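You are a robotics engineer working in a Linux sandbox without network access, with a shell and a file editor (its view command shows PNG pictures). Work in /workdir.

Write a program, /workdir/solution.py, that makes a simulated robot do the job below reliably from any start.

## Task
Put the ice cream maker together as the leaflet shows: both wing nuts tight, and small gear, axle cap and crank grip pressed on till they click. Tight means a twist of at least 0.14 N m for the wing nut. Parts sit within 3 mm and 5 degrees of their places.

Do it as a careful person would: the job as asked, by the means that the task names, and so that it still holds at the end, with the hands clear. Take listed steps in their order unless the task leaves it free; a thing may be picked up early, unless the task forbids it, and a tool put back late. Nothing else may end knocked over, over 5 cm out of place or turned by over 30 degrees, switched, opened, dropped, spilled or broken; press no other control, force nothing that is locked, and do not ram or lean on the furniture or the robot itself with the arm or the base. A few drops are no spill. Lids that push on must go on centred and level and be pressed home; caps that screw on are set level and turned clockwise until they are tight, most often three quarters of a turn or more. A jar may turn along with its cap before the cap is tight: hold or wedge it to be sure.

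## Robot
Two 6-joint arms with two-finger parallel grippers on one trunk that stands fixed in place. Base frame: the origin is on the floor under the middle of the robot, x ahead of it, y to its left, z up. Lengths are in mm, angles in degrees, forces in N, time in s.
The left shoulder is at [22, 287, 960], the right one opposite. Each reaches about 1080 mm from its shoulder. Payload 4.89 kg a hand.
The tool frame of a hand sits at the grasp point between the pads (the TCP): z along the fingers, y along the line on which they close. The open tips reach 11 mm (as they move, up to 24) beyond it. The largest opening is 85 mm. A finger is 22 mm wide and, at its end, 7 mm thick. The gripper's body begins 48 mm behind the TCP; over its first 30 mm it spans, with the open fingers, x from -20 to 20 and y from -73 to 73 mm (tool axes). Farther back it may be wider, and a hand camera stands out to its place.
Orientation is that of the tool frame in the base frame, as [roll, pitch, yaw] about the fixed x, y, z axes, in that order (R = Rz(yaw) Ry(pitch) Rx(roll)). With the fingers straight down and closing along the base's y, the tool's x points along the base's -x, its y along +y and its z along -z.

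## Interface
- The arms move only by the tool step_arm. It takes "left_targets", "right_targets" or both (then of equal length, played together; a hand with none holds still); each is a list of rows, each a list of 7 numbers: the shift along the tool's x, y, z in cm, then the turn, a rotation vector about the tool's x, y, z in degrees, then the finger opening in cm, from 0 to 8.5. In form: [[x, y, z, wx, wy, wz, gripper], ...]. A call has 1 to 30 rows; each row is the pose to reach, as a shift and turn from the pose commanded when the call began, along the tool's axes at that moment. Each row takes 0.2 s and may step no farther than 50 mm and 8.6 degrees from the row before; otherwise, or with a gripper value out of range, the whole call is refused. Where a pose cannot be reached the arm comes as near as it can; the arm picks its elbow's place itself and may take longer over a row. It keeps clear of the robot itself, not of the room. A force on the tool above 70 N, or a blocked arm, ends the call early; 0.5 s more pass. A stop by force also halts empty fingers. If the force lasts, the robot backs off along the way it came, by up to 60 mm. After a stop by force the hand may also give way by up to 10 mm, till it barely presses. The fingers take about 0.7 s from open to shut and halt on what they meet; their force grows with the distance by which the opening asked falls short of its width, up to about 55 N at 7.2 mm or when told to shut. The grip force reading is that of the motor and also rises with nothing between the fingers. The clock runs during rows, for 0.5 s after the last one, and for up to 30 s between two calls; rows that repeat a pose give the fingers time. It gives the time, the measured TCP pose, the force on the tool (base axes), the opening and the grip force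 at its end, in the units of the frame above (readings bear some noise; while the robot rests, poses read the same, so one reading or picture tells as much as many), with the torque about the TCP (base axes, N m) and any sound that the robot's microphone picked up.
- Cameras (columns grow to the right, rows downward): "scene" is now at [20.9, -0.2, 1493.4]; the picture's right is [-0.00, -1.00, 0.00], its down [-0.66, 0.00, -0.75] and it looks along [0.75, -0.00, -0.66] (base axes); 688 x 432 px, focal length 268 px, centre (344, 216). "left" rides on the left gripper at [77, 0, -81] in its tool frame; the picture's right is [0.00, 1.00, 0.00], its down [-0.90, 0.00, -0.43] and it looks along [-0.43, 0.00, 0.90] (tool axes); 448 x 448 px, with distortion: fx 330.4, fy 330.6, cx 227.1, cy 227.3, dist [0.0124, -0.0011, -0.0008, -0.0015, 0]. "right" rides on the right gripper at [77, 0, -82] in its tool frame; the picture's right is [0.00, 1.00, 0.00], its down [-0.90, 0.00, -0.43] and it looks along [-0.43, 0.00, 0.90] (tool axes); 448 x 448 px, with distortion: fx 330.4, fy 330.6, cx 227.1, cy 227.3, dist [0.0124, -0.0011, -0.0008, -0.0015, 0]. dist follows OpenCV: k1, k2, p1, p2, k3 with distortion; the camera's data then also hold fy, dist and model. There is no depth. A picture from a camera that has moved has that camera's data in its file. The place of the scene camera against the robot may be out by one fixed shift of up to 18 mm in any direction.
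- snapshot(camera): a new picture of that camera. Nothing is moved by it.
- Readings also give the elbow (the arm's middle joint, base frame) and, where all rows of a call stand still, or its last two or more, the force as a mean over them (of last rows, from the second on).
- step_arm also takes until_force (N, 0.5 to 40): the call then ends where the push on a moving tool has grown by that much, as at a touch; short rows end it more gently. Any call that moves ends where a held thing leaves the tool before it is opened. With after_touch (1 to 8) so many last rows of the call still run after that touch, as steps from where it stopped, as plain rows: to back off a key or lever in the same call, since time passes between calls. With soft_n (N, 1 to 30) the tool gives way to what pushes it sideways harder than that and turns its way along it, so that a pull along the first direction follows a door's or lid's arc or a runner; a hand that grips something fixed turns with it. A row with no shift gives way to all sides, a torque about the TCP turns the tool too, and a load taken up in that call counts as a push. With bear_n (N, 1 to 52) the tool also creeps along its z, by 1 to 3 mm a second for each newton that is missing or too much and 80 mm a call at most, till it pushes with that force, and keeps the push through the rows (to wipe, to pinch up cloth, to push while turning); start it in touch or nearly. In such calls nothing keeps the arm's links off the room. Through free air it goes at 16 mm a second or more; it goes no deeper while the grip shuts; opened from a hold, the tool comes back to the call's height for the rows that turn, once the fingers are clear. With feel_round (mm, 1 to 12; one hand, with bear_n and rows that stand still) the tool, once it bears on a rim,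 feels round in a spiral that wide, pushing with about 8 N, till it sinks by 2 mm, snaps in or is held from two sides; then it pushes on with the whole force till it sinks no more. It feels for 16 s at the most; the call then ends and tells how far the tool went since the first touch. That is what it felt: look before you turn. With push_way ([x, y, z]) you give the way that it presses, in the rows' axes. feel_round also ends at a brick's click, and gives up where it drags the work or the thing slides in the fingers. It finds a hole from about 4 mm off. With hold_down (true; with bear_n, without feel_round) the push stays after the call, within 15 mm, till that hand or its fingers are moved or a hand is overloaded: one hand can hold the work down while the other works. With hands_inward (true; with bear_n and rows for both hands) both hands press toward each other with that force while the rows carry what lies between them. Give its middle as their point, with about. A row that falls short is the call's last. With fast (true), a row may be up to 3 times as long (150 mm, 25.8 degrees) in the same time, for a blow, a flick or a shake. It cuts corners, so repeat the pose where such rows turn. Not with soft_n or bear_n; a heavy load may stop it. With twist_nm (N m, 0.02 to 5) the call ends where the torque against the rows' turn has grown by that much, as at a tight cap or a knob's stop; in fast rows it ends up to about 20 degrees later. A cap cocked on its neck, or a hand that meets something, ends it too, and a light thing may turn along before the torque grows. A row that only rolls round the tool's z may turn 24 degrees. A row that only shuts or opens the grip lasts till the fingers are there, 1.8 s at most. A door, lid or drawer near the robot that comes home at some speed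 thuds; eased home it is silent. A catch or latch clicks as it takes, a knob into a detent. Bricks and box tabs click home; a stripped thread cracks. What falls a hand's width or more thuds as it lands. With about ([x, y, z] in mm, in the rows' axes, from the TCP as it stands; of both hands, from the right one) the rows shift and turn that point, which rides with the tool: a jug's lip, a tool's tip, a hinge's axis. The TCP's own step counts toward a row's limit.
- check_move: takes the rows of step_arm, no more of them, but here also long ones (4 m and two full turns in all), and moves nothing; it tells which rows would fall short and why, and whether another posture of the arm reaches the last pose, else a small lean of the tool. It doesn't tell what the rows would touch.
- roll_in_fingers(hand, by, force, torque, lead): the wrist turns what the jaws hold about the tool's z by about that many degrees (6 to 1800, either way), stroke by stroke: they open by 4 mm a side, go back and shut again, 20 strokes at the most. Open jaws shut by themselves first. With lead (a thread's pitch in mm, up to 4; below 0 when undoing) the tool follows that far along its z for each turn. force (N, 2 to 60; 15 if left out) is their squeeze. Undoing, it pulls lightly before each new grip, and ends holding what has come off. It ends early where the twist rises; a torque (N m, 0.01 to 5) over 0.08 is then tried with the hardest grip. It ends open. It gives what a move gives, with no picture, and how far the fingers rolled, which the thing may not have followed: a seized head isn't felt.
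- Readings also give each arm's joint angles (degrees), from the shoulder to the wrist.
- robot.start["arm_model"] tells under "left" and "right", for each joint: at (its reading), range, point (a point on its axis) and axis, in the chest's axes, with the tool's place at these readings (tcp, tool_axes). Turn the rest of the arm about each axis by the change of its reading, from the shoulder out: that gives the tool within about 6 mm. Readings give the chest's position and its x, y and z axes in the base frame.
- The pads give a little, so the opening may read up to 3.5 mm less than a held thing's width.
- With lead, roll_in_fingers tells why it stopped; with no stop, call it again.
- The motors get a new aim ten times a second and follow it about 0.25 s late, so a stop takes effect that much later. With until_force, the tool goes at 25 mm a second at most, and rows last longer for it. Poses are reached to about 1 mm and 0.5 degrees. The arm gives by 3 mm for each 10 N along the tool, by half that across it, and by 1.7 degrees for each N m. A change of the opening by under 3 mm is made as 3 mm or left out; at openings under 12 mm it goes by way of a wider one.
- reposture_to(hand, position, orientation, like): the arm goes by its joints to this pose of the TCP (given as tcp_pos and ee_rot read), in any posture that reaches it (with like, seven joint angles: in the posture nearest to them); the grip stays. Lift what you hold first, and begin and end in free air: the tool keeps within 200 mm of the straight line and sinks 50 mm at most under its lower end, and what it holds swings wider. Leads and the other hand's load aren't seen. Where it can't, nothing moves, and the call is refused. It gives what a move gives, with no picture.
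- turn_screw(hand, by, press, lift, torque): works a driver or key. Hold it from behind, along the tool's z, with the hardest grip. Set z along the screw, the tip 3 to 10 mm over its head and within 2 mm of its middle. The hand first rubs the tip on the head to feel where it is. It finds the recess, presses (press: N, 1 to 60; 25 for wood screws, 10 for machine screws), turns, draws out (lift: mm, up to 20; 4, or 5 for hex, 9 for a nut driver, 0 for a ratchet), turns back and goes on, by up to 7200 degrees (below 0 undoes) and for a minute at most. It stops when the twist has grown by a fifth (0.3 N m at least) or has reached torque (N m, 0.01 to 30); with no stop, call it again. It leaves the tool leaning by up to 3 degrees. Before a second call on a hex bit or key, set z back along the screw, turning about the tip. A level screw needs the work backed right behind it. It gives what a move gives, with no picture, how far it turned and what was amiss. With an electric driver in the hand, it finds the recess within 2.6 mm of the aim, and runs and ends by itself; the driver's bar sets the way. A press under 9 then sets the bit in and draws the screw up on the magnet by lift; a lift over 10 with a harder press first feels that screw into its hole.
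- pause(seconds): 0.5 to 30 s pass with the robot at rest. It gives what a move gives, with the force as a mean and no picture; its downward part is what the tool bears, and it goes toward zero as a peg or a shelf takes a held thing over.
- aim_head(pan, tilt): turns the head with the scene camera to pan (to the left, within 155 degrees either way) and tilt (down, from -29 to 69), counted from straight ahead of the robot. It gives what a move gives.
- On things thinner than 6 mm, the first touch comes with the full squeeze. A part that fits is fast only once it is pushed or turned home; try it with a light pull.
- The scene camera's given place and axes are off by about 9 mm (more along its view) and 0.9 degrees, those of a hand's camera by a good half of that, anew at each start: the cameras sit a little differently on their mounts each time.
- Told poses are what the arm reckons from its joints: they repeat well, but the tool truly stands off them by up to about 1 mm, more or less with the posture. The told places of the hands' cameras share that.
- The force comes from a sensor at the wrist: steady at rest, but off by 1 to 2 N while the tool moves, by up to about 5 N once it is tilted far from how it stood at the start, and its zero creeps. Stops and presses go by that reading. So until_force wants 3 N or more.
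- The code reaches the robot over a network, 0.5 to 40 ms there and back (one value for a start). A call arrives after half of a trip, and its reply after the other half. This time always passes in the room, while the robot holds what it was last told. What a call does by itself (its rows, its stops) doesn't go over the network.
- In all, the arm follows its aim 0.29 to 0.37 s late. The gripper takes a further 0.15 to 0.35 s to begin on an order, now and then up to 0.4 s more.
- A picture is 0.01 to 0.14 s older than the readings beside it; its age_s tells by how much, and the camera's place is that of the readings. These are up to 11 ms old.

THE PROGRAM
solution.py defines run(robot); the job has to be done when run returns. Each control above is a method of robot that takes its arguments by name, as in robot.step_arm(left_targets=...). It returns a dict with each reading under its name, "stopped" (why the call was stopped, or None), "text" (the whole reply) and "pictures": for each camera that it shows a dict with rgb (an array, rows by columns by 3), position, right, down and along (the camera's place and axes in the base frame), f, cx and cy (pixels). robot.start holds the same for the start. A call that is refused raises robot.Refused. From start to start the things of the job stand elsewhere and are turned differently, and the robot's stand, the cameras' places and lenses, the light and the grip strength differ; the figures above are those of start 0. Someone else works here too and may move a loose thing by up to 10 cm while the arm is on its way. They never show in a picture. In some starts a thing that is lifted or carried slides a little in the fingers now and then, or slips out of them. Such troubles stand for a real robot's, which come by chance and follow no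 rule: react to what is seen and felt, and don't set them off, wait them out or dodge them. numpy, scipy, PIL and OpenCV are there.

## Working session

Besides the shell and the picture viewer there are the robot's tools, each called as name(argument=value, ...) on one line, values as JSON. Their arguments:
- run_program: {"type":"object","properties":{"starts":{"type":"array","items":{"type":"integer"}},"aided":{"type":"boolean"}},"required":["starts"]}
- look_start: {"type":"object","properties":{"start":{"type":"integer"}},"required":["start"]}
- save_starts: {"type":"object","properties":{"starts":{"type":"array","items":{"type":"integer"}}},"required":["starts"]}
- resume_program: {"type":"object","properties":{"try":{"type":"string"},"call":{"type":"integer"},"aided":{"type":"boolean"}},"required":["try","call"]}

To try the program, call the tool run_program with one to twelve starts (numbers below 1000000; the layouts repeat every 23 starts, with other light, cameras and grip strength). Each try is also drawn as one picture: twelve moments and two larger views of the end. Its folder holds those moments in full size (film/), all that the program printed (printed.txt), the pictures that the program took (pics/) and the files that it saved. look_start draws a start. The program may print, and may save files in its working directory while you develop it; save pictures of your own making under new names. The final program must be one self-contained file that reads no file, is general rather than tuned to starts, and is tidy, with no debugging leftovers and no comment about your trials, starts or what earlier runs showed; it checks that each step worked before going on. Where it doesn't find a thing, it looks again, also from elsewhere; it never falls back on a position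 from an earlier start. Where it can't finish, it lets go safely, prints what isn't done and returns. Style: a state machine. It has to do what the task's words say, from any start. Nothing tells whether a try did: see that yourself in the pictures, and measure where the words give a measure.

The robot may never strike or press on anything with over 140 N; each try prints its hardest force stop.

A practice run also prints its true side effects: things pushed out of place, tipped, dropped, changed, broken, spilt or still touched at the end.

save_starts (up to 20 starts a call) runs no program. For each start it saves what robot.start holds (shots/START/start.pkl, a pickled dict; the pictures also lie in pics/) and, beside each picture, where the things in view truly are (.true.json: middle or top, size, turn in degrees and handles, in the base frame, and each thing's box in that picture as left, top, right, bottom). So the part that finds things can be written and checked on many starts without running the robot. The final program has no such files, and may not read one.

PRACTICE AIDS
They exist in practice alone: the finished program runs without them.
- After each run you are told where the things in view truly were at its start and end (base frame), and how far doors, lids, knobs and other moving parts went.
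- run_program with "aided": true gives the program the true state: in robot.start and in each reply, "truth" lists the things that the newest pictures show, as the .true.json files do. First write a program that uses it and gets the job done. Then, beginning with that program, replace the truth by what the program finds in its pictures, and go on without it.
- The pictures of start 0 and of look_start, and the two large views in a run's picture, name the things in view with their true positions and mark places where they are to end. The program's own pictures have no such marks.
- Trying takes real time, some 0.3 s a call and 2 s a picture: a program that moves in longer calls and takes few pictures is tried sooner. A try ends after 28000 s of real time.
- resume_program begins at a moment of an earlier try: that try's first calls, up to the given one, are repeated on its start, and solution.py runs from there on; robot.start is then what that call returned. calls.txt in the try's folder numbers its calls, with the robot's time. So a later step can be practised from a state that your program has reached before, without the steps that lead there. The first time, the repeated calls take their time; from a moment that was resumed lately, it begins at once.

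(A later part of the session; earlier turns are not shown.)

```bash
cd /workdir; wc -l src/*.py; ls runs | tail -30
```

```text
   16 src/00_head.py
    7 src/05_dev.py
  150 src/10_geometry.py
   73 src/20_shapes.py
   60 src/25_parts.py
  237 src/30_vision.py
  301 src/40_finding.py
  184 src/55_arms.py
   86 src/60_space.py
  176 src/70_planning.py
   95 src/80_handling.py
  437 src/90_assembly.py
   16 src/99_dev.py
 1838 total
018_start69
018_start70
018_start71
018_start72
018_start74
018_start75
018_start76
018_start77
018_start78
018_start79
018_start82
018_start83
019_start73
019_start80
019_start81
019_start84
019_start85
019_start86
019_start87
019_start88
019_start89
019_start90
019_start91
020_start27
021_start101
021_start102
021_start113
021_start94
021_start96
021_start97
```

```bash
cd /workdir; cat src/00_head.py src/05_dev.py src/10_geometry.py src/20_shapes.py src/25_parts.py
```

```text
"""Puts the ice cream maker together with two arms.

The hand cameras survey the table, calibrate themselves from these pictures and find the parts by
fitting models to their outlines. A state machine then takes the parts in the leaflet's order: it
looks closely, plans a grasp, stands the part up first where need be, lines it up by sight, feels it
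into place, screws or presses it fast and checks the result. Lengths are in mm, angles in degrees.
"""
import itertools
from collections import namedtuple
from operator import itemgetter

import cv2
import numpy as np
from scipy.spatial.transform import Rotation

first = itemgetter(0)
LOG, NOTES, CALLS, TRUTH = [], [], [0, 0.0], {}  #DEV
def log(*a): LOG.append(' '.join(str(x.round(2) if isinstance(x, np.ndarray) else round(float(x), 2) if isinstance(x, float) else x) for x in a))  #DEV
def show(p): return '%s tilt %.1f yaw %.1f' % (p[:3, 3].round(1), tilt_of(p), heading(p[:3, 0]))  #DEV
def describe(t): return '%s tilt %.1f yaw %.1f roll %.0f' % (t.middle.round(1), tilt_of(t.pose), heading(t.pose[:3, 0]), np.degrees(np.arcsin(t.pose[2, 0])))  #DEV
def note(tag, views, items): NOTES.append((len(LOG), tag, [(v.picture.get('n'), v.pose, v.tool, [(s.vertices.astype('f4'), s.faces.astype('i2'), p) for s, p in v.hand]) for v in views], [(s.vertices.astype('f4'), s.faces.astype('i2'), p) for s, p in items])); LOG[-1] += ' #%d' % (len(NOTES) - 1)  #DEV
def trace(a, r): h = 'left' if 'left_targets' in a else 'right'; LOG.append('    . %d [%s] %s n%d %s p%s F%s T%s w%s %s %s' % (CALLS[0], r['time'], h[0], len(a[h + '_targets']), {k: v for k, v in a.items() if 'targets' not in k} or '', r[h + '_tcp_pos'], r[h + '_wrist_force'], r[h + '_ft_torque'], r[h + '_width'], (r['stopped'] or '')[8:110], [l for l in r['text'].splitlines() if l.startswith('heard')] or ''))  #DEV
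np.set_printoptions(suppress=True, linewidth=200)  #DEV
# ---------------------------------------------------------------- geometry

UP = np.array([0.0, 0.0, 1.0])


def unit(v):
    v = np.asarray(v, float)
    return v / np.maximum(np.linalg.norm(v, axis=-1, keepdims=True), 1e-12)


def dot(a, b):
    return np.sum(a * b, axis=-1)


def turn(axis, degrees):
    """Rotation matrix about an axis."""
    return Rotation.from_rotvec(unit(axis) * degrees, degrees=True).as_matrix()


def rotvec(matrix):
    return Rotation.from_matrix(matrix).as_rotvec(degrees=True)


def angle_between(a, b):
    return np.degrees(np.arccos(np.clip(unit(a) @ unit(b), -1, 1)))


def swing(a, b):
    """The shortest rotation that takes direction a to direction b."""
    axis = np.cross(a, b)
    if np.linalg.norm(axis) < 1e-9:
        axis = np.cross(a, (0.3, 0.5, 0.8))
    return turn(axis, angle_between(a, b))


def heading(v):
    return np.degrees(np.arctan2(v[1], v[0]))


def wrap(degrees, period=360.0):
    return (degrees + period / 2) % period - period / 2


def frame(position=(0, 0, 0), rotation=np.eye(3)):
    pose = np.eye(4)
    pose[:3, :3], pose[:3, 3] = rotation, position
    return pose


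def inverse(pose):
    return frame(-pose[:3, :3].T @ pose[:3, 3], pose[:3, :3].T)


def apply(pose, points):
    return np.asarray(points, float) @ pose[:3, :3].T + pose[:3, 3]


def shifted(pose, shift):
    return frame(pose[:3, 3] + shift, pose[:3, :3])


def turned(pose, rotation, about):
    return frame(about + rotation @ (pose[:3, 3] - about), rotation @ pose[:3, :3])


def upright(pose):
    return frame(pose[:3, 3], turn(UP, heading(pose[:3, 0])))


def tilt_of(pose):
    return angle_between(pose[:3, 2], UP)


def circle(radius, count=24):
    a = np.arange(count) * 2 * np.pi / count
    return radius * np.c_[np.cos(a), np.sin(a)]


def loft(rings, closed=False):
    """Vertices and triangles of the skin over rings of equally many points."""
    rings = np.asarray(rings, float)
    count, n = rings.shape[:2]
    i, j = np.arange(n), (np.arange(n) + 1) % n
    faces = []
    for k in range(count if closed else count - 1):
        a, b = k * n, (k + 1) % count * n
        faces += [np.c_[a + i, a + j, b + j], np.c_[a + i, b + j, b + i]]
    vertices = rings.reshape(-1, 3)
    if not closed:
        low, top = np.full(n, len(vertices)), (count - 1) * n
        faces += [np.c_[low, j, i], np.c_[low + 1, top + i, top + j]]
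        vertices = np.vstack([vertices, rings[0].mean(0), rings[-1].mean(0)])
    return vertices, np.vstack(faces)


def lathe(profile, at=(0, 0), closed=False, count=24):
    """A round solid from (radius, height) pairs that run up its outside."""
    return loft([np.c_[circle(r, count) + at, np.full(count, z)] for r, z in profile], closed)


def rod(radius, low, high, at=(0, 0), count=16):
    return lathe([(radius, low), (radius, high)], at, count=count)


def prism(outline, low, high, hub=None):
    """A solid over a counter-clockwise outline that is star-shaped about the hub or its mean."""
    vertices, faces = loft([np.c_[outline, np.full(len(outline), z)] for z in (low, high)])
    if hub is not None:
        vertices[-2:, :2] = hub
    return vertices, faces


def box(x, y, z):
    (x0, x1), (y0, y1) = sorted(x), sorted(y)
    return prism([(x0, y0), (x1, y0), (x1, y1), (x0, y1)], *z)


def placed(solid, pose):
    return apply(pose, solid[0]), solid[1]


class Shape:
    """A union of solids, with the edges that can show as lines in a picture."""

    def __init__(self, *solids):
        starts = np.cumsum([0] + [len(v) for v, _ in solids])
        self.vertices = np.vstack([v for v, _ in solids])
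        self.faces = np.vstack([f + s for (_, f), s in zip(solids, starts)])
        a, b, c = self.vertices[self.faces.T]
        self.normals = unit(np.cross(b - a, c - a))
        pairs = np.sort(np.vstack([self.faces[:, k] for k in ([0, 1], [1, 2], [2, 0])]), axis=1)
        order = np.lexsort(pairs.T)
        sides = (order % len(self.faces)).reshape(-1, 2)
        bend = np.einsum('ij,ij->i', *self.normals[sides.T])
        bent = bend < 0.9999
        self.edges, self.sides, self.sharp = pairs[order[::2]][bent], sides[bent], bend[bent] < 0.72
        self.middle = (self.vertices.min(0) + self.vertices.max(0)) / 2
        self.radius = np.linalg.norm(self.vertices - self.middle, axis=1).max()

    def skin(self, count=None):
        """Points spread over the surface, by default one to each square millimetre."""
        a, b, c = self.vertices[self.faces.T]
        area = np.cumsum(np.linalg.norm(np.cross(b - a, c - a), axis=1) / 2)
        k = np.arange(count or int(area[-1])) + 0.5
        face = np.searchsorted(area, k * area[-1] / len(k))
        out, across = np.sqrt(k * 0.7548777 % 1)[:, None], (k * 0.5698403 % 1)[:, None]
        return a[face] + out * (b - a)[face] + out * across * (c - b)[face]

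    def facing(self, eye):
        return np.einsum('ij,ij->i', self.normals, eye - self.vertices[self.faces[:, 0]]) > 0
# ---------------------------------------------------------------- the shapes of things
# Each stands as in the finished machine, its origin at its foot; the studs lie along y.

STUD_Y, AXLE_X, PIN_X = 73.5, 57.0, 31.0
BOARD_HEIGHT, DASHER_STAND, TUB_STAND = 9.0, (-65, 170, 0), (50, 0, 0)
WING = [(5.6, 0.6), (11.9, 3.9), (16.4, 12.2), (15.5, 15.8), (12.9, 17.9), (8, 15.2), (4.8, 8.6)]


def tube(outside, bore, count=24):
    return lathe(outside + [(bore, outside[-1][1]), (bore, outside[0][1])], closed=True, count=count)


def post(radius, low, high, at=(0, 0)):
    return lathe([(radius, low), (radius, high - 1), (radius - 1, high)], at, count=16)


def cog(count, root, tip, widths, phase=0.0):
    flank = np.c_[np.linspace(root, tip, 3), widths]
    tooth = np.vstack([flank * (1, -1), flank[::-1]])
    return prism(np.vstack([tooth @ turn(UP, phase + 360 * k / count)[:2, :2].T for k in range(count)]), 0, 10)


def both_ends(*solids):
    return [*solids, *[placed(solid, frame(rotation=turn(UP, 180))) for solid in solids]]


def fingertip(width):
    """How far the fingers reach beyond the tool's point at an opening."""
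    return 24 - 13 * ((width - 10) / 75) ** 2


def fingers(width):
    inner, tip = width / 2 - 0.6, fingertip(width) + 0.6
    side = [(inner, tip), (inner, -48), (inner + 30, -48), (inner + 15, tip - 36), (inner + 14.5, tip - 8),
            (inner + 8.5, tip)]
    edgewise = np.array([[0, 0, 1], [1, 0, 0], [0, 1, 0]])
    return Shape(*both_ends(placed(prism(side, -11.8, 11.8), frame(rotation=edgewise))))


def pad(inner, outer):
    """A slab of a wide-open finger's pad, in the tool's frame."""
    corner = np.array([5.75, 5.3]) + circle(5.25, 16)[:5]
    face = np.vstack([(11, -26.9), corner, corner[::-1] * (-1, 1), (-11, -26.9)])
    return placed(prism(face, inner, outer), frame(rotation=turn((1, 0, 0), 90)))


PADS = Shape(*both_ends(pad(42.7, 44), pad(44, 49.3)))
PAD_BACKS = Shape(*both_ends(box((-7, 7), (44.2, 58), (-26.8, 2)), box((-10, 8.5), (44.2, 75), (-40, -26.7))))
BOARD = Shape(box((-150, 150), (-420, 420), (-BOARD_HEIGHT, -0.05)), box((-142, 142), (-412, 412), (-0.05, 0)))
HOLDERS = Shape(*[box((x - 12, x + 12), (y - 5.2, y + 5.2), (0, 8)) for x, y in ((50, -185), (50, -275), (107, -230))],
                *[box((-65 + a, -65 + 3.4 * a), (y - 5, y + 5), (0, 40)) for a in (-2.5, 2.5) for y in (138, 202)],
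                rod(9, 0, 4, (-65, 170)), rod(4.8, 0, 9, (-30, 280)))
TUB = Shape(lathe([(71.6, 0), (78, 79), (69, 79), (63.5, 12)], count=48), tube([(47.5, 12), (47.5, 20)], 44.5, 48),
            *both_ends(box((-26.7, 26.7), (66.6, 82.3), (102.6, 107.5)), rod(3, 107.5, 130, (0, STUD_Y)),
                       box((-11, 11), (68, 81), (79, 102.6))))
CAN = Shape(lathe([(42.3, 0), (42.6, 77), (39.9, 78.2), (41.3, 2)], count=48), tube([(8.3, 2), (8.3, 8)], 5.5))
DASHER = Shape(post(4.8, 0, 121), *[box((-2, 2), (-36.5, 36.5), z) for z in ((5, 14), (29.5, 38), (53, 61.5))],
               *both_ends(box((-2, 2), (28.5, 36.5), (5, 61.5))))
COVER = Shape(tube([(40, 0), (40, 5.3), (44.3, 5.3), (44.3, 7.1), (11.7, 11.5), (11.7, 21.5)], 5, 48))
BRIDGE = Shape(prism([(-14, -87.7), (14, -87.7), (14, -20), (64.8, -12.5), (69.8, -7.8), (69.8, 7.8), (64.8, 12.5),
                      (14, 20), (14, 87.7), (-14, 87.7)], 0, 8.7, (0, 0)),
               *both_ends(box((14, 26.7), (63, 87.7), (0, 8.7)), box((-26.7, -14), (63, 87.7), (0, 8.7)),
                          rod(3.3, 0, 8.7, (0, STUD_Y))),
               rod(8.2, 0, 8.7), post(4.7, 8.7, 39, (AXLE_X, 0)))
NUT = Shape(tube([(7, 0), (7, 8.4)], 3, 16),
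            *both_ends(placed(prism(WING, -1.35, 1.35), frame(rotation=turn((1, 0, 0), 90)))))
BUSH = Shape(tube([(8, 0), (8, 7), (12, 7), (12, 17)], 5.1))
SPACER = Shape(tube([(12, 0), (12, 9)], 5.2))
GEAR = Shape(cog(10, 11.35, 17.75, (2.2, 2.1, 0.8)), rod(5, 0, 10))
WHEEL = Shape(cog(28, 38.4, 44.7, (2.73, 2.14, 0.75), 180 / 28), rod(5, 0, 10),
              *[rod(6.7, 0, 10, at) for at in circle(24, 6)[1:]], post(3.9, 10, 30, (PIN_X, 0)))
CAP = Shape(lathe([(9.1, 0), (9.1, 12.5), (5.5, 15.5)]))
GRIP = Shape(lathe([(8.5, 0), (7.8, 8), (10.7, 21), (11.3, 27), (9.5, 33), (4.5, 36)]), rod(4, 0, 10))
# ---------------------------------------------------------------- the kinds of parts

# Colours as logarithms against the mat's: middle and spread of red - green, blue - green and green.
COLOURS = {
    'mat': ((0.0, 0.0, -0.1), (0.04, 0.04, 0.3)),
    'white': ((0.16, 0.11, 0.05), (0.04, 0.05, 0.28)),
    'dark': ((0.22, 0.04, -1.0), (0.07, 0.09, 0.4)),
    'wood': ((0.34, -0.1, 0.05), (0.05, 0.09, 0.13)),
    'tan': ((0.41, -0.26, -0.15), (0.04, 0.1, 0.17)),
    'yellow': ((0.28, -0.26, 0.08), (0.04, 0.13, 0.12)),
    'brass': ((0.33, -0.75, -0.35), (0.1, 0.28, 0.3)),
    'orange': ((0.9, -0.9, -1.1), (0.12, 0.4, 0.45)),
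    'red': ((0.95, 0.08, -0.55), (0.3, 0.1, 0.5)),
    'teal': ((-0.45, 0.16, -0.1), (0.2, 0.06, 0.3)),
}

# A kind shows its colours best at level above the ground, and looks the same after a turn by period
# about its axis (0: after any turn). Its rests are the ways in which it can lie, as turns from standing.
Kind = namedtuple('Kind', 'name shape colours level period rests')
STANDING, UPSIDE_DOWN = np.eye(3), turn((1, 0, 0), 180)


def lying(tilt, roll=0):
    return turn((1, 0, 0), tilt) @ turn(UP, roll)


KINDS = {kind.name: kind for kind in [
    Kind('tub', TUB, ['orange'], 50, 180, [STANDING]),
    Kind('can', CAN, ['white', 'dark'], 78, 0, [STANDING]),
    Kind('dasher', DASHER, ['white'], 40, 180, [STANDING]),
    Kind('cover', COVER, ['white'], 7, 0, [STANDING]),
    Kind('bridge', BRIDGE, ['teal'], 14, 360, [STANDING]),
    Kind('wheel', WHEEL, ['red'], 8, 360, [STANDING]),
    Kind('gear', GEAR, ['yellow', 'brass'], 8, 36, [STANDING]),
    Kind('bush', BUSH, ['yellow', 'brass'], 12, 0, [STANDING, UPSIDE_DOWN, lying(70), lying(90)]),
    Kind('spacer', SPACER, ['dark'], 8, 0, [STANDING, lying(90)]),
    Kind('cap', CAP, ['white'], 11, 0, [STANDING, lying(90)]),
    Kind('grip', GRIP, ['wood', 'tan'], 15, 0, [STANDING, lying(86)]),
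    Kind('nut', NUT, ['yellow', 'brass'], 7, 180,
         [STANDING, lying(90), lying(90, 17), lying(90, -17), lying(121), lying(148)]),
]}

# The leaflet's steps. A part's seat is where its foot ends up in the tub's frame; before it is fastened
# it stands proud of that. On the way down it passes gates: each is the part that it has to be centred
# on, and the height at which they meet. A press fit takes a force of up to press.
Step = namedtuple('Step', 'title name seat gates proud press', defaults=(0, 0))
STEPS = [
    Step('cream can', 'can', (0, 0, 12), [('tub', 20)]),
    Step('dasher', 'dasher', (0, 0, 15), [('can', 90), ('can', 20)]),
    Step('can cover', 'cover', (0, 0, 84), [('dasher', 136), ('can', 90)]),
    Step('gear bridge', 'bridge', (0, 0, 108), [('tub', 130)]),
    Step('left wing nut', 'nut', (0, STUD_Y, 117), [('bridge', 130)], 6),
    Step('right wing nut', 'nut', (0, -STUD_Y, 117), [('bridge', 130)], 6),
    Step('flanged bush', 'bush', (0, 0, 109.5), [('dasher', 136), ('bridge', 116.7)]),
    Step('wheel spacer', 'spacer', (AXLE_X, 0, 117), [('bridge', 147)]),
    Step('small gear', 'gear', (0, 0, 126), [('bridge', 136)], 1, 62),
    Step('crank wheel', 'wheel', (AXLE_X, 0, 126), [('bridge', 147), ('gear', 136)]),
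    Step('axle cap', 'cap', (AXLE_X, 0, 137), [('bridge', 147)], 1, 54),
    Step('crank grip', 'grip', (AXLE_X + PIN_X, 0, 136), [('wheel', 156)], 3, 27),
]
```

```bash
cd /workdir; cat src/30_vision.py
```

```text
# ---------------------------------------------------------------- pictures and outline fitting

def told_pose(picture):
    left, _, right = np.linalg.svd(np.c_[picture['right'], picture['down'], picture['along']])
    return frame(picture['position'], left @ right)


def look_up(image, pixels):
    return cv2.remap(image, pixels.astype(np.float32), None, cv2.INTER_LINEAR)


class View:
    """A picture with its camera's pose; blockers are (shape, pose) pairs that may hide things."""

    def __init__(self, picture, pose, tool=None, hand=()):
        self.picture, self.pose, self.tool, self.hand, self.blockers = picture, pose, tool, list(hand), list(hand)
        self.rgb, self.colours = np.asarray(picture['rgb'], np.float32), None
        self.focal = np.array([picture['f'], picture.get('fy', picture['f'])], float)
        self.centre = np.array([picture['cx'], picture['cy']], float)
        self.lens = np.array(picture.get('dist', np.zeros(5)), float)
        self.size = np.array(self.rgb.shape[1::-1])
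        self.smooth = cv2.GaussianBlur(self.rgb, (0, 0), 0.6)
        level = self.smooth.mean(axis=2, keepdims=True) + 40
        dx, dy = (cv2.Scharr(self.smooth, -1, *order) / (32 * level) for order in ((1, 0), (0, 1)))
        lines = np.stack([dot(dx, dx), dot(dx, dy), dot(dy, dy)], -1)
        self.lines = cv2.GaussianBlur(lines / (lines[..., :1] + lines[..., 2:] + 0.05 ** 2), (0, 0), 0.8)

    @property
    def eye(self):
        return self.pose[:3, 3]

    def project(self, points):
        """Pixels and depths of points in the base frame."""
        local = (np.asarray(points, float) - self.eye) @ self.pose[:3, :3]
        depth = np.maximum(local[..., 2], 1.0)
        x, y = local[..., 0] / depth, local[..., 1] / depth
        k1, k2, p1, p2, _ = self.lens
        near = x * x + y * y < 2
        r2 = near * (x * x + y * y)
        gain = 1 + r2 * (k1 + k2 * r2)
        u = x * gain + near * (2 * p1 * x * y + p2 * (r2 + 2 * x * x))
        v = y * gain + near * (2 * p2 * x * y + p1 * (r2 + 2 * y * y))
        return np.stack([u, v], -1) * self.focal + self.centre, depth

    def rays(self, pixels):
        """Directions through pixels, in the camera's axes."""
        matrix = np.array([[self.focal[0], 0, self.centre[0]], [0, self.focal[1], self.centre[1]], [0, 0, 1]])
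        flat = cv2.undistortPoints(np.asarray(pixels, float).reshape(-1, 1, 2), matrix, self.lens)[:, 0]
        return np.c_[flat, np.ones(len(flat))]

    def on_level(self, pixels, height):
        """Where the rays through pixels meet a level plane."""
        rays = self.rays(pixels) @ self.pose[:3, :3].T
        return self.eye + rays * ((height - self.eye[2]) / np.minimum(rays[:, 2], -1e-3))[:, None]

    def inside(self, pixels, margin=3):
        return np.all((pixels > margin) & (pixels < self.size - 1 - margin), axis=-1)

    def sample(self, pixels):
        return cv2.remap(self.smooth, pixels.astype(np.float32), None, cv2.INTER_CUBIC,
                         borderMode=cv2.BORDER_REPLICATE)

    def hidden(self, points, things):
        """Which points lie behind a face of the given (shape, pose) pairs."""
        rays = points - self.eye
        length = np.linalg.norm(rays, axis=1)
        rays = rays / length[:, None]
        covered = np.zeros(len(points), bool)
        for shape, pose in things:
            to_middle = apply(pose, shape.middle) - self.eye
            along = np.clip(rays @ to_middle, 0, length)
            close = np.linalg.norm(rays * along[:, None] - to_middle, axis=1) < shape.radius
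            close = np.flatnonzero(close & ~covered)
            if len(close) == 0:
                continue
            eye = apply(inverse(pose), self.eye)
            front = shape.facing(eye)
            a, b, c = shape.vertices[shape.faces[front].T] - eye
            local = rays[close] @ pose[:3, :3]
            ray, face = np.nonzero((local @ np.cross(a, b).T < 0) & (local @ np.cross(b, c).T < 0)
                                   & (local @ np.cross(c, a).T < 0))
            normal = shape.normals[front][face]
            reach = np.einsum('ij,ij->i', normal, a[face]) / np.einsum('ij,ij->i', normal, local[ray])
            covered[close[ray[reach < length[close[ray]] - 0.4]]] = True
        return covered

    def outline(self, shape, pose, count=160):
        """Points on the lines that a shape would show: places, pixels, normals in the picture."""
        front = shape.facing(apply(inverse(pose), self.eye))[shape.sides]
        lines = shape.edges[(front[:, 0] != front[:, 1]) | (shape.sharp & front[:, 0])]
        ends = apply(pose, shape.vertices)[lines]
        pixels, _ = self.project(ends)
        step = pixels[:, 1] - pixels[:, 0]
        length = np.clip(np.linalg.norm(step, axis=1), 1e-6, 500)
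        total = np.cumsum(length)
        count = int(min(count, total[-1] / 1.5)) + 1
        spot = (np.arange(count) + 0.5) * total[-1] / count
        line = np.searchsorted(total, spot)
        share = 1 - (total[line] - spot) / length[line]
        points = ends[line, 0] + share[:, None] * (ends[line, 1] - ends[line, 0])
        pixels, depth = self.project(points)
        keep = self.inside(pixels) & (depth > 20)
        keep[keep] = ~self.hidden(points[keep], [(shape, pose)] + self.blockers)
        return points[keep], pixels[keep], unit(step[line[keep]][:, ::-1] * (1, -1))

    def edge_profile(self, pixels, normals, reach):
        """Offsets along the normals, and how strongly a line runs across each offset."""
        offsets = np.arange(-2 * reach - 1, 2 * reach + 2) / 2
        spots = pixels[:, None] + offsets[:, None] * normals[:, None]
        side = normals[:, None, ::-1] * (0.8, -0.8)
        one, other = self.sample(spots + side), self.sample(spots - side)
        mean = (one + other) / 2
        across = np.linalg.norm(mean[:, 2:] - mean[:, :-2], axis=2)
        lengthwise = np.linalg.norm(one - other, axis=2)[:, 1:-1] / 1.6
        return offsets[1:-1], np.maximum(across - lengthwise, 0) / (mean[:, 1:-1].mean(axis=2) + 40)

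    def edges_near(self, pixels, normals, reach):
        """For each outline point, the offset of the likeliest edge and its trust from 0 to 1."""
        offsets, strength = self.edge_profile(pixels, normals, reach)
        before, here, after = strength[:, :-2], strength[:, 1:-1], strength[:, 2:]
        trust = (here >= before) * (here >= after) * here ** 2 / (here ** 2 + 0.07 ** 2)
        best = np.argmax(trust * here ** 0.3 * np.exp(-(offsets[1:-1] / reach) ** 2), axis=1)
        before, here, after, trust = (a[np.arange(len(best)), best] for a in (before, here, after, trust))
        nudge = 0.25 * (after - before) / np.maximum(2 * here - before - after, 1e-6)
        return offsets[1:-1][best] + np.clip(nudge, -0.25, 0.25), trust

    def gradient(self, points, normals):
        """How far each point's pixel goes along its normal for a shift of the point."""
        local = (points - self.eye) @ self.pose[:3, :3]
        slope = np.c_[normals, -np.einsum('ij,ij->i', normals, local[:, :2]) / local[:, 2]]
        return slope * (self.focal[0] / local[:, 2:]) @ self.pose[:3, :3].T


def nudged(pose, numbers, about):
    """A pose after a shift and a turn about a point, given as six numbers."""
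    return shifted(turned(pose, Rotation.from_rotvec(numbers[3:], degrees=True).as_matrix(), about), numbers[:3])


def sightings(view, shape, pose, reach, count):
    """Outline points, their offsets to the nearest edges, these edges' weights and the slopes."""
    points, pixels, normals = view.outline(shape, pose, count)
    if len(points) < 4:
        return np.zeros((0, 3)), np.zeros(0), np.zeros(0), np.zeros((0, 3))
    offsets, trust = view.edges_near(pixels, normals, reach)
    return points, offsets, trust * min(2, 80 / len(points)), view.gradient(points, normals)


def slopes(points, gradient, about):
    return np.c_[gradient, np.radians(np.cross(points - about, gradient))]


def robust_step(matrix, offsets, weights, stiffness, so_far, reach):
    """The least-squares step that heeds the edges that agree, against a spring to the first guess."""
    step = np.zeros(matrix.shape[1])
    for scale in np.geomspace(reach, reach / 4, 6):
        heed = weights / (1 + ((offsets - matrix @ step) / scale) ** 2)
        step = np.linalg.solve(matrix.T @ (matrix * heed[:, None]) + stiffness,
                               matrix.T @ (heed * offsets) - stiffness @ so_far)
    return step


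def fit(shape, pose, views, play, reaches=(4, 3, 2, 2), count=160, axes=np.eye(3), pivot=None):
    """Fits a pose to the edges in views; play is how far a pivot may shift along axes and turn about them."""
    basis = np.kron(np.eye(2), axes)
    stiffness, moved = basis @ np.diag(np.array(play, float) ** -2) @ basis.T, np.zeros(6)
    for reach in reaches:
        about = apply(pose, shape.middle if pivot is None else pivot)
        seen = [sightings(view, shape, pose, reach, count) for view in views]
        points, offsets, weights, gradient = map(np.concatenate, zip(*seen))
        step = robust_step(slopes(points, gradient, about), offsets, weights, stiffness, moved, reach)
        pose, moved = nudged(pose, step, about), moved + step
    return pose


def agreement(shape, pose, views):
    """The share of a shape's lines that lie on edges in the views."""
    hits, count = 0.0, 12
    for view in views:
        points, pixels, normals = view.outline(shape, pose, 400)
        if len(points) > 3:
            offsets, trust = view.edges_near(pixels, normals, 2)
            hits, count = hits + trust @ np.exp(-offsets ** 2), count + len(points)
    return hits / count


def slide(shape, pose, views, shifts, count=60):
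    """How well a shape's lines meet edges after each of many small shifts."""
    total, seen = np.zeros(len(shifts)), 8
    for view in views:
        points, pixels, normals = view.outline(shape, pose, count)
        if len(points) < 4:
            continue
        xx, xy, yy = np.moveaxis(look_up(view.lines, view.project(points[:, None] + shifts)[0]), -1, 0)
        nx, ny = normals.T[..., None]
        total, seen = total + ((xx - yy) * (nx * nx - ny * ny) + 4 * xy * nx * ny).sum(axis=0), seen + len(points)
    return total / seen


def track(shape, pose, views, play, shifts, turned_poses=(), **how):
    """Refits a pose, and gives its agreement; one that is shifted or turned far must be clearly better."""
    slid = [(slide(shape, start, views, shifts), start) for start in (pose, *turned_poses)]
    slid = sorted(slid, key=lambda pair: -pair[0].max())[:3]
    near = fit(shape, pose, views, play, count=240, **how)
    far = [fit(shape, shifted(start, shifts[np.argmax(scores)]), views, np.multiply(play, 3), count=240, **how)
           for scores, start in slid]
    return max([(agreement(shape, near, views), near), *[(agreement(shape, one, views) - 0.06, one) for one in far]],
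               key=first)


def spun(pose, axis, angles, about):
    return [turned(pose, turn(axis, angle), about) for angle in angles]


def lattice(reach, step):
    """Shifts in a grid; reach holds the extents along x, y and z."""
    ticks = [np.arange(-(extent // step), extent // step + 1) * step for extent in reach]
    return np.stack(np.meshgrid(*ticks), -1).reshape(-1, 3).astype(float)


def calibrate(views):
    """How a camera truly sits against its told pose, from the open fingers in its pictures."""
    mounts = np.array([inverse(view.tool) @ told_pose(view.picture) for view in views])
    mount = frame(mounts[:, :3, 3].mean(axis=0), Rotation.from_matrix(mounts[:, :3, :3]).mean().as_matrix())
    still = View(dict(views[0].picture, rgb=16 * np.mean([np.sqrt(view.rgb) for view in views], axis=0)), mount)
    shifts = lattice((14, 14, 14), 1) * (1, 1, 2) @ mount[:3, :3].T
    scores = np.concatenate([slide(PADS, np.eye(4), [still], some, 100) for some in np.array_split(shifts, 8)])
    fits = []
    for roll, along in itertools.product((-0.8, 0, 0.8), (-4, -2, 0, 2, 4)):
        pads = turned(frame(shifts[np.argmax(scores)] + (0, 0, along)), turn(mount[:3, 2], roll), PADS.middle)
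        for reach in (8, 6, 4, 3, 2):
            still.blockers = [(PAD_BACKS, pads)]
            pads = fit(PADS, pads, [still], (8, 8, 8, 0.7, 0.7, 0.7), (reach, reach), count=400)
        fits.append((agreement(PADS, pads, [still]), pads))
    score, pads = max(fits, key=first)
    correction = inverse(mount) @ inverse(pads) @ mount
    log('calibrate', correction[:3, 3].round(1), rotvec(correction[:3, :3]).round(2), np.sort([f[0] for f in fits]).round(2))  #DEV
    return correction, score
```

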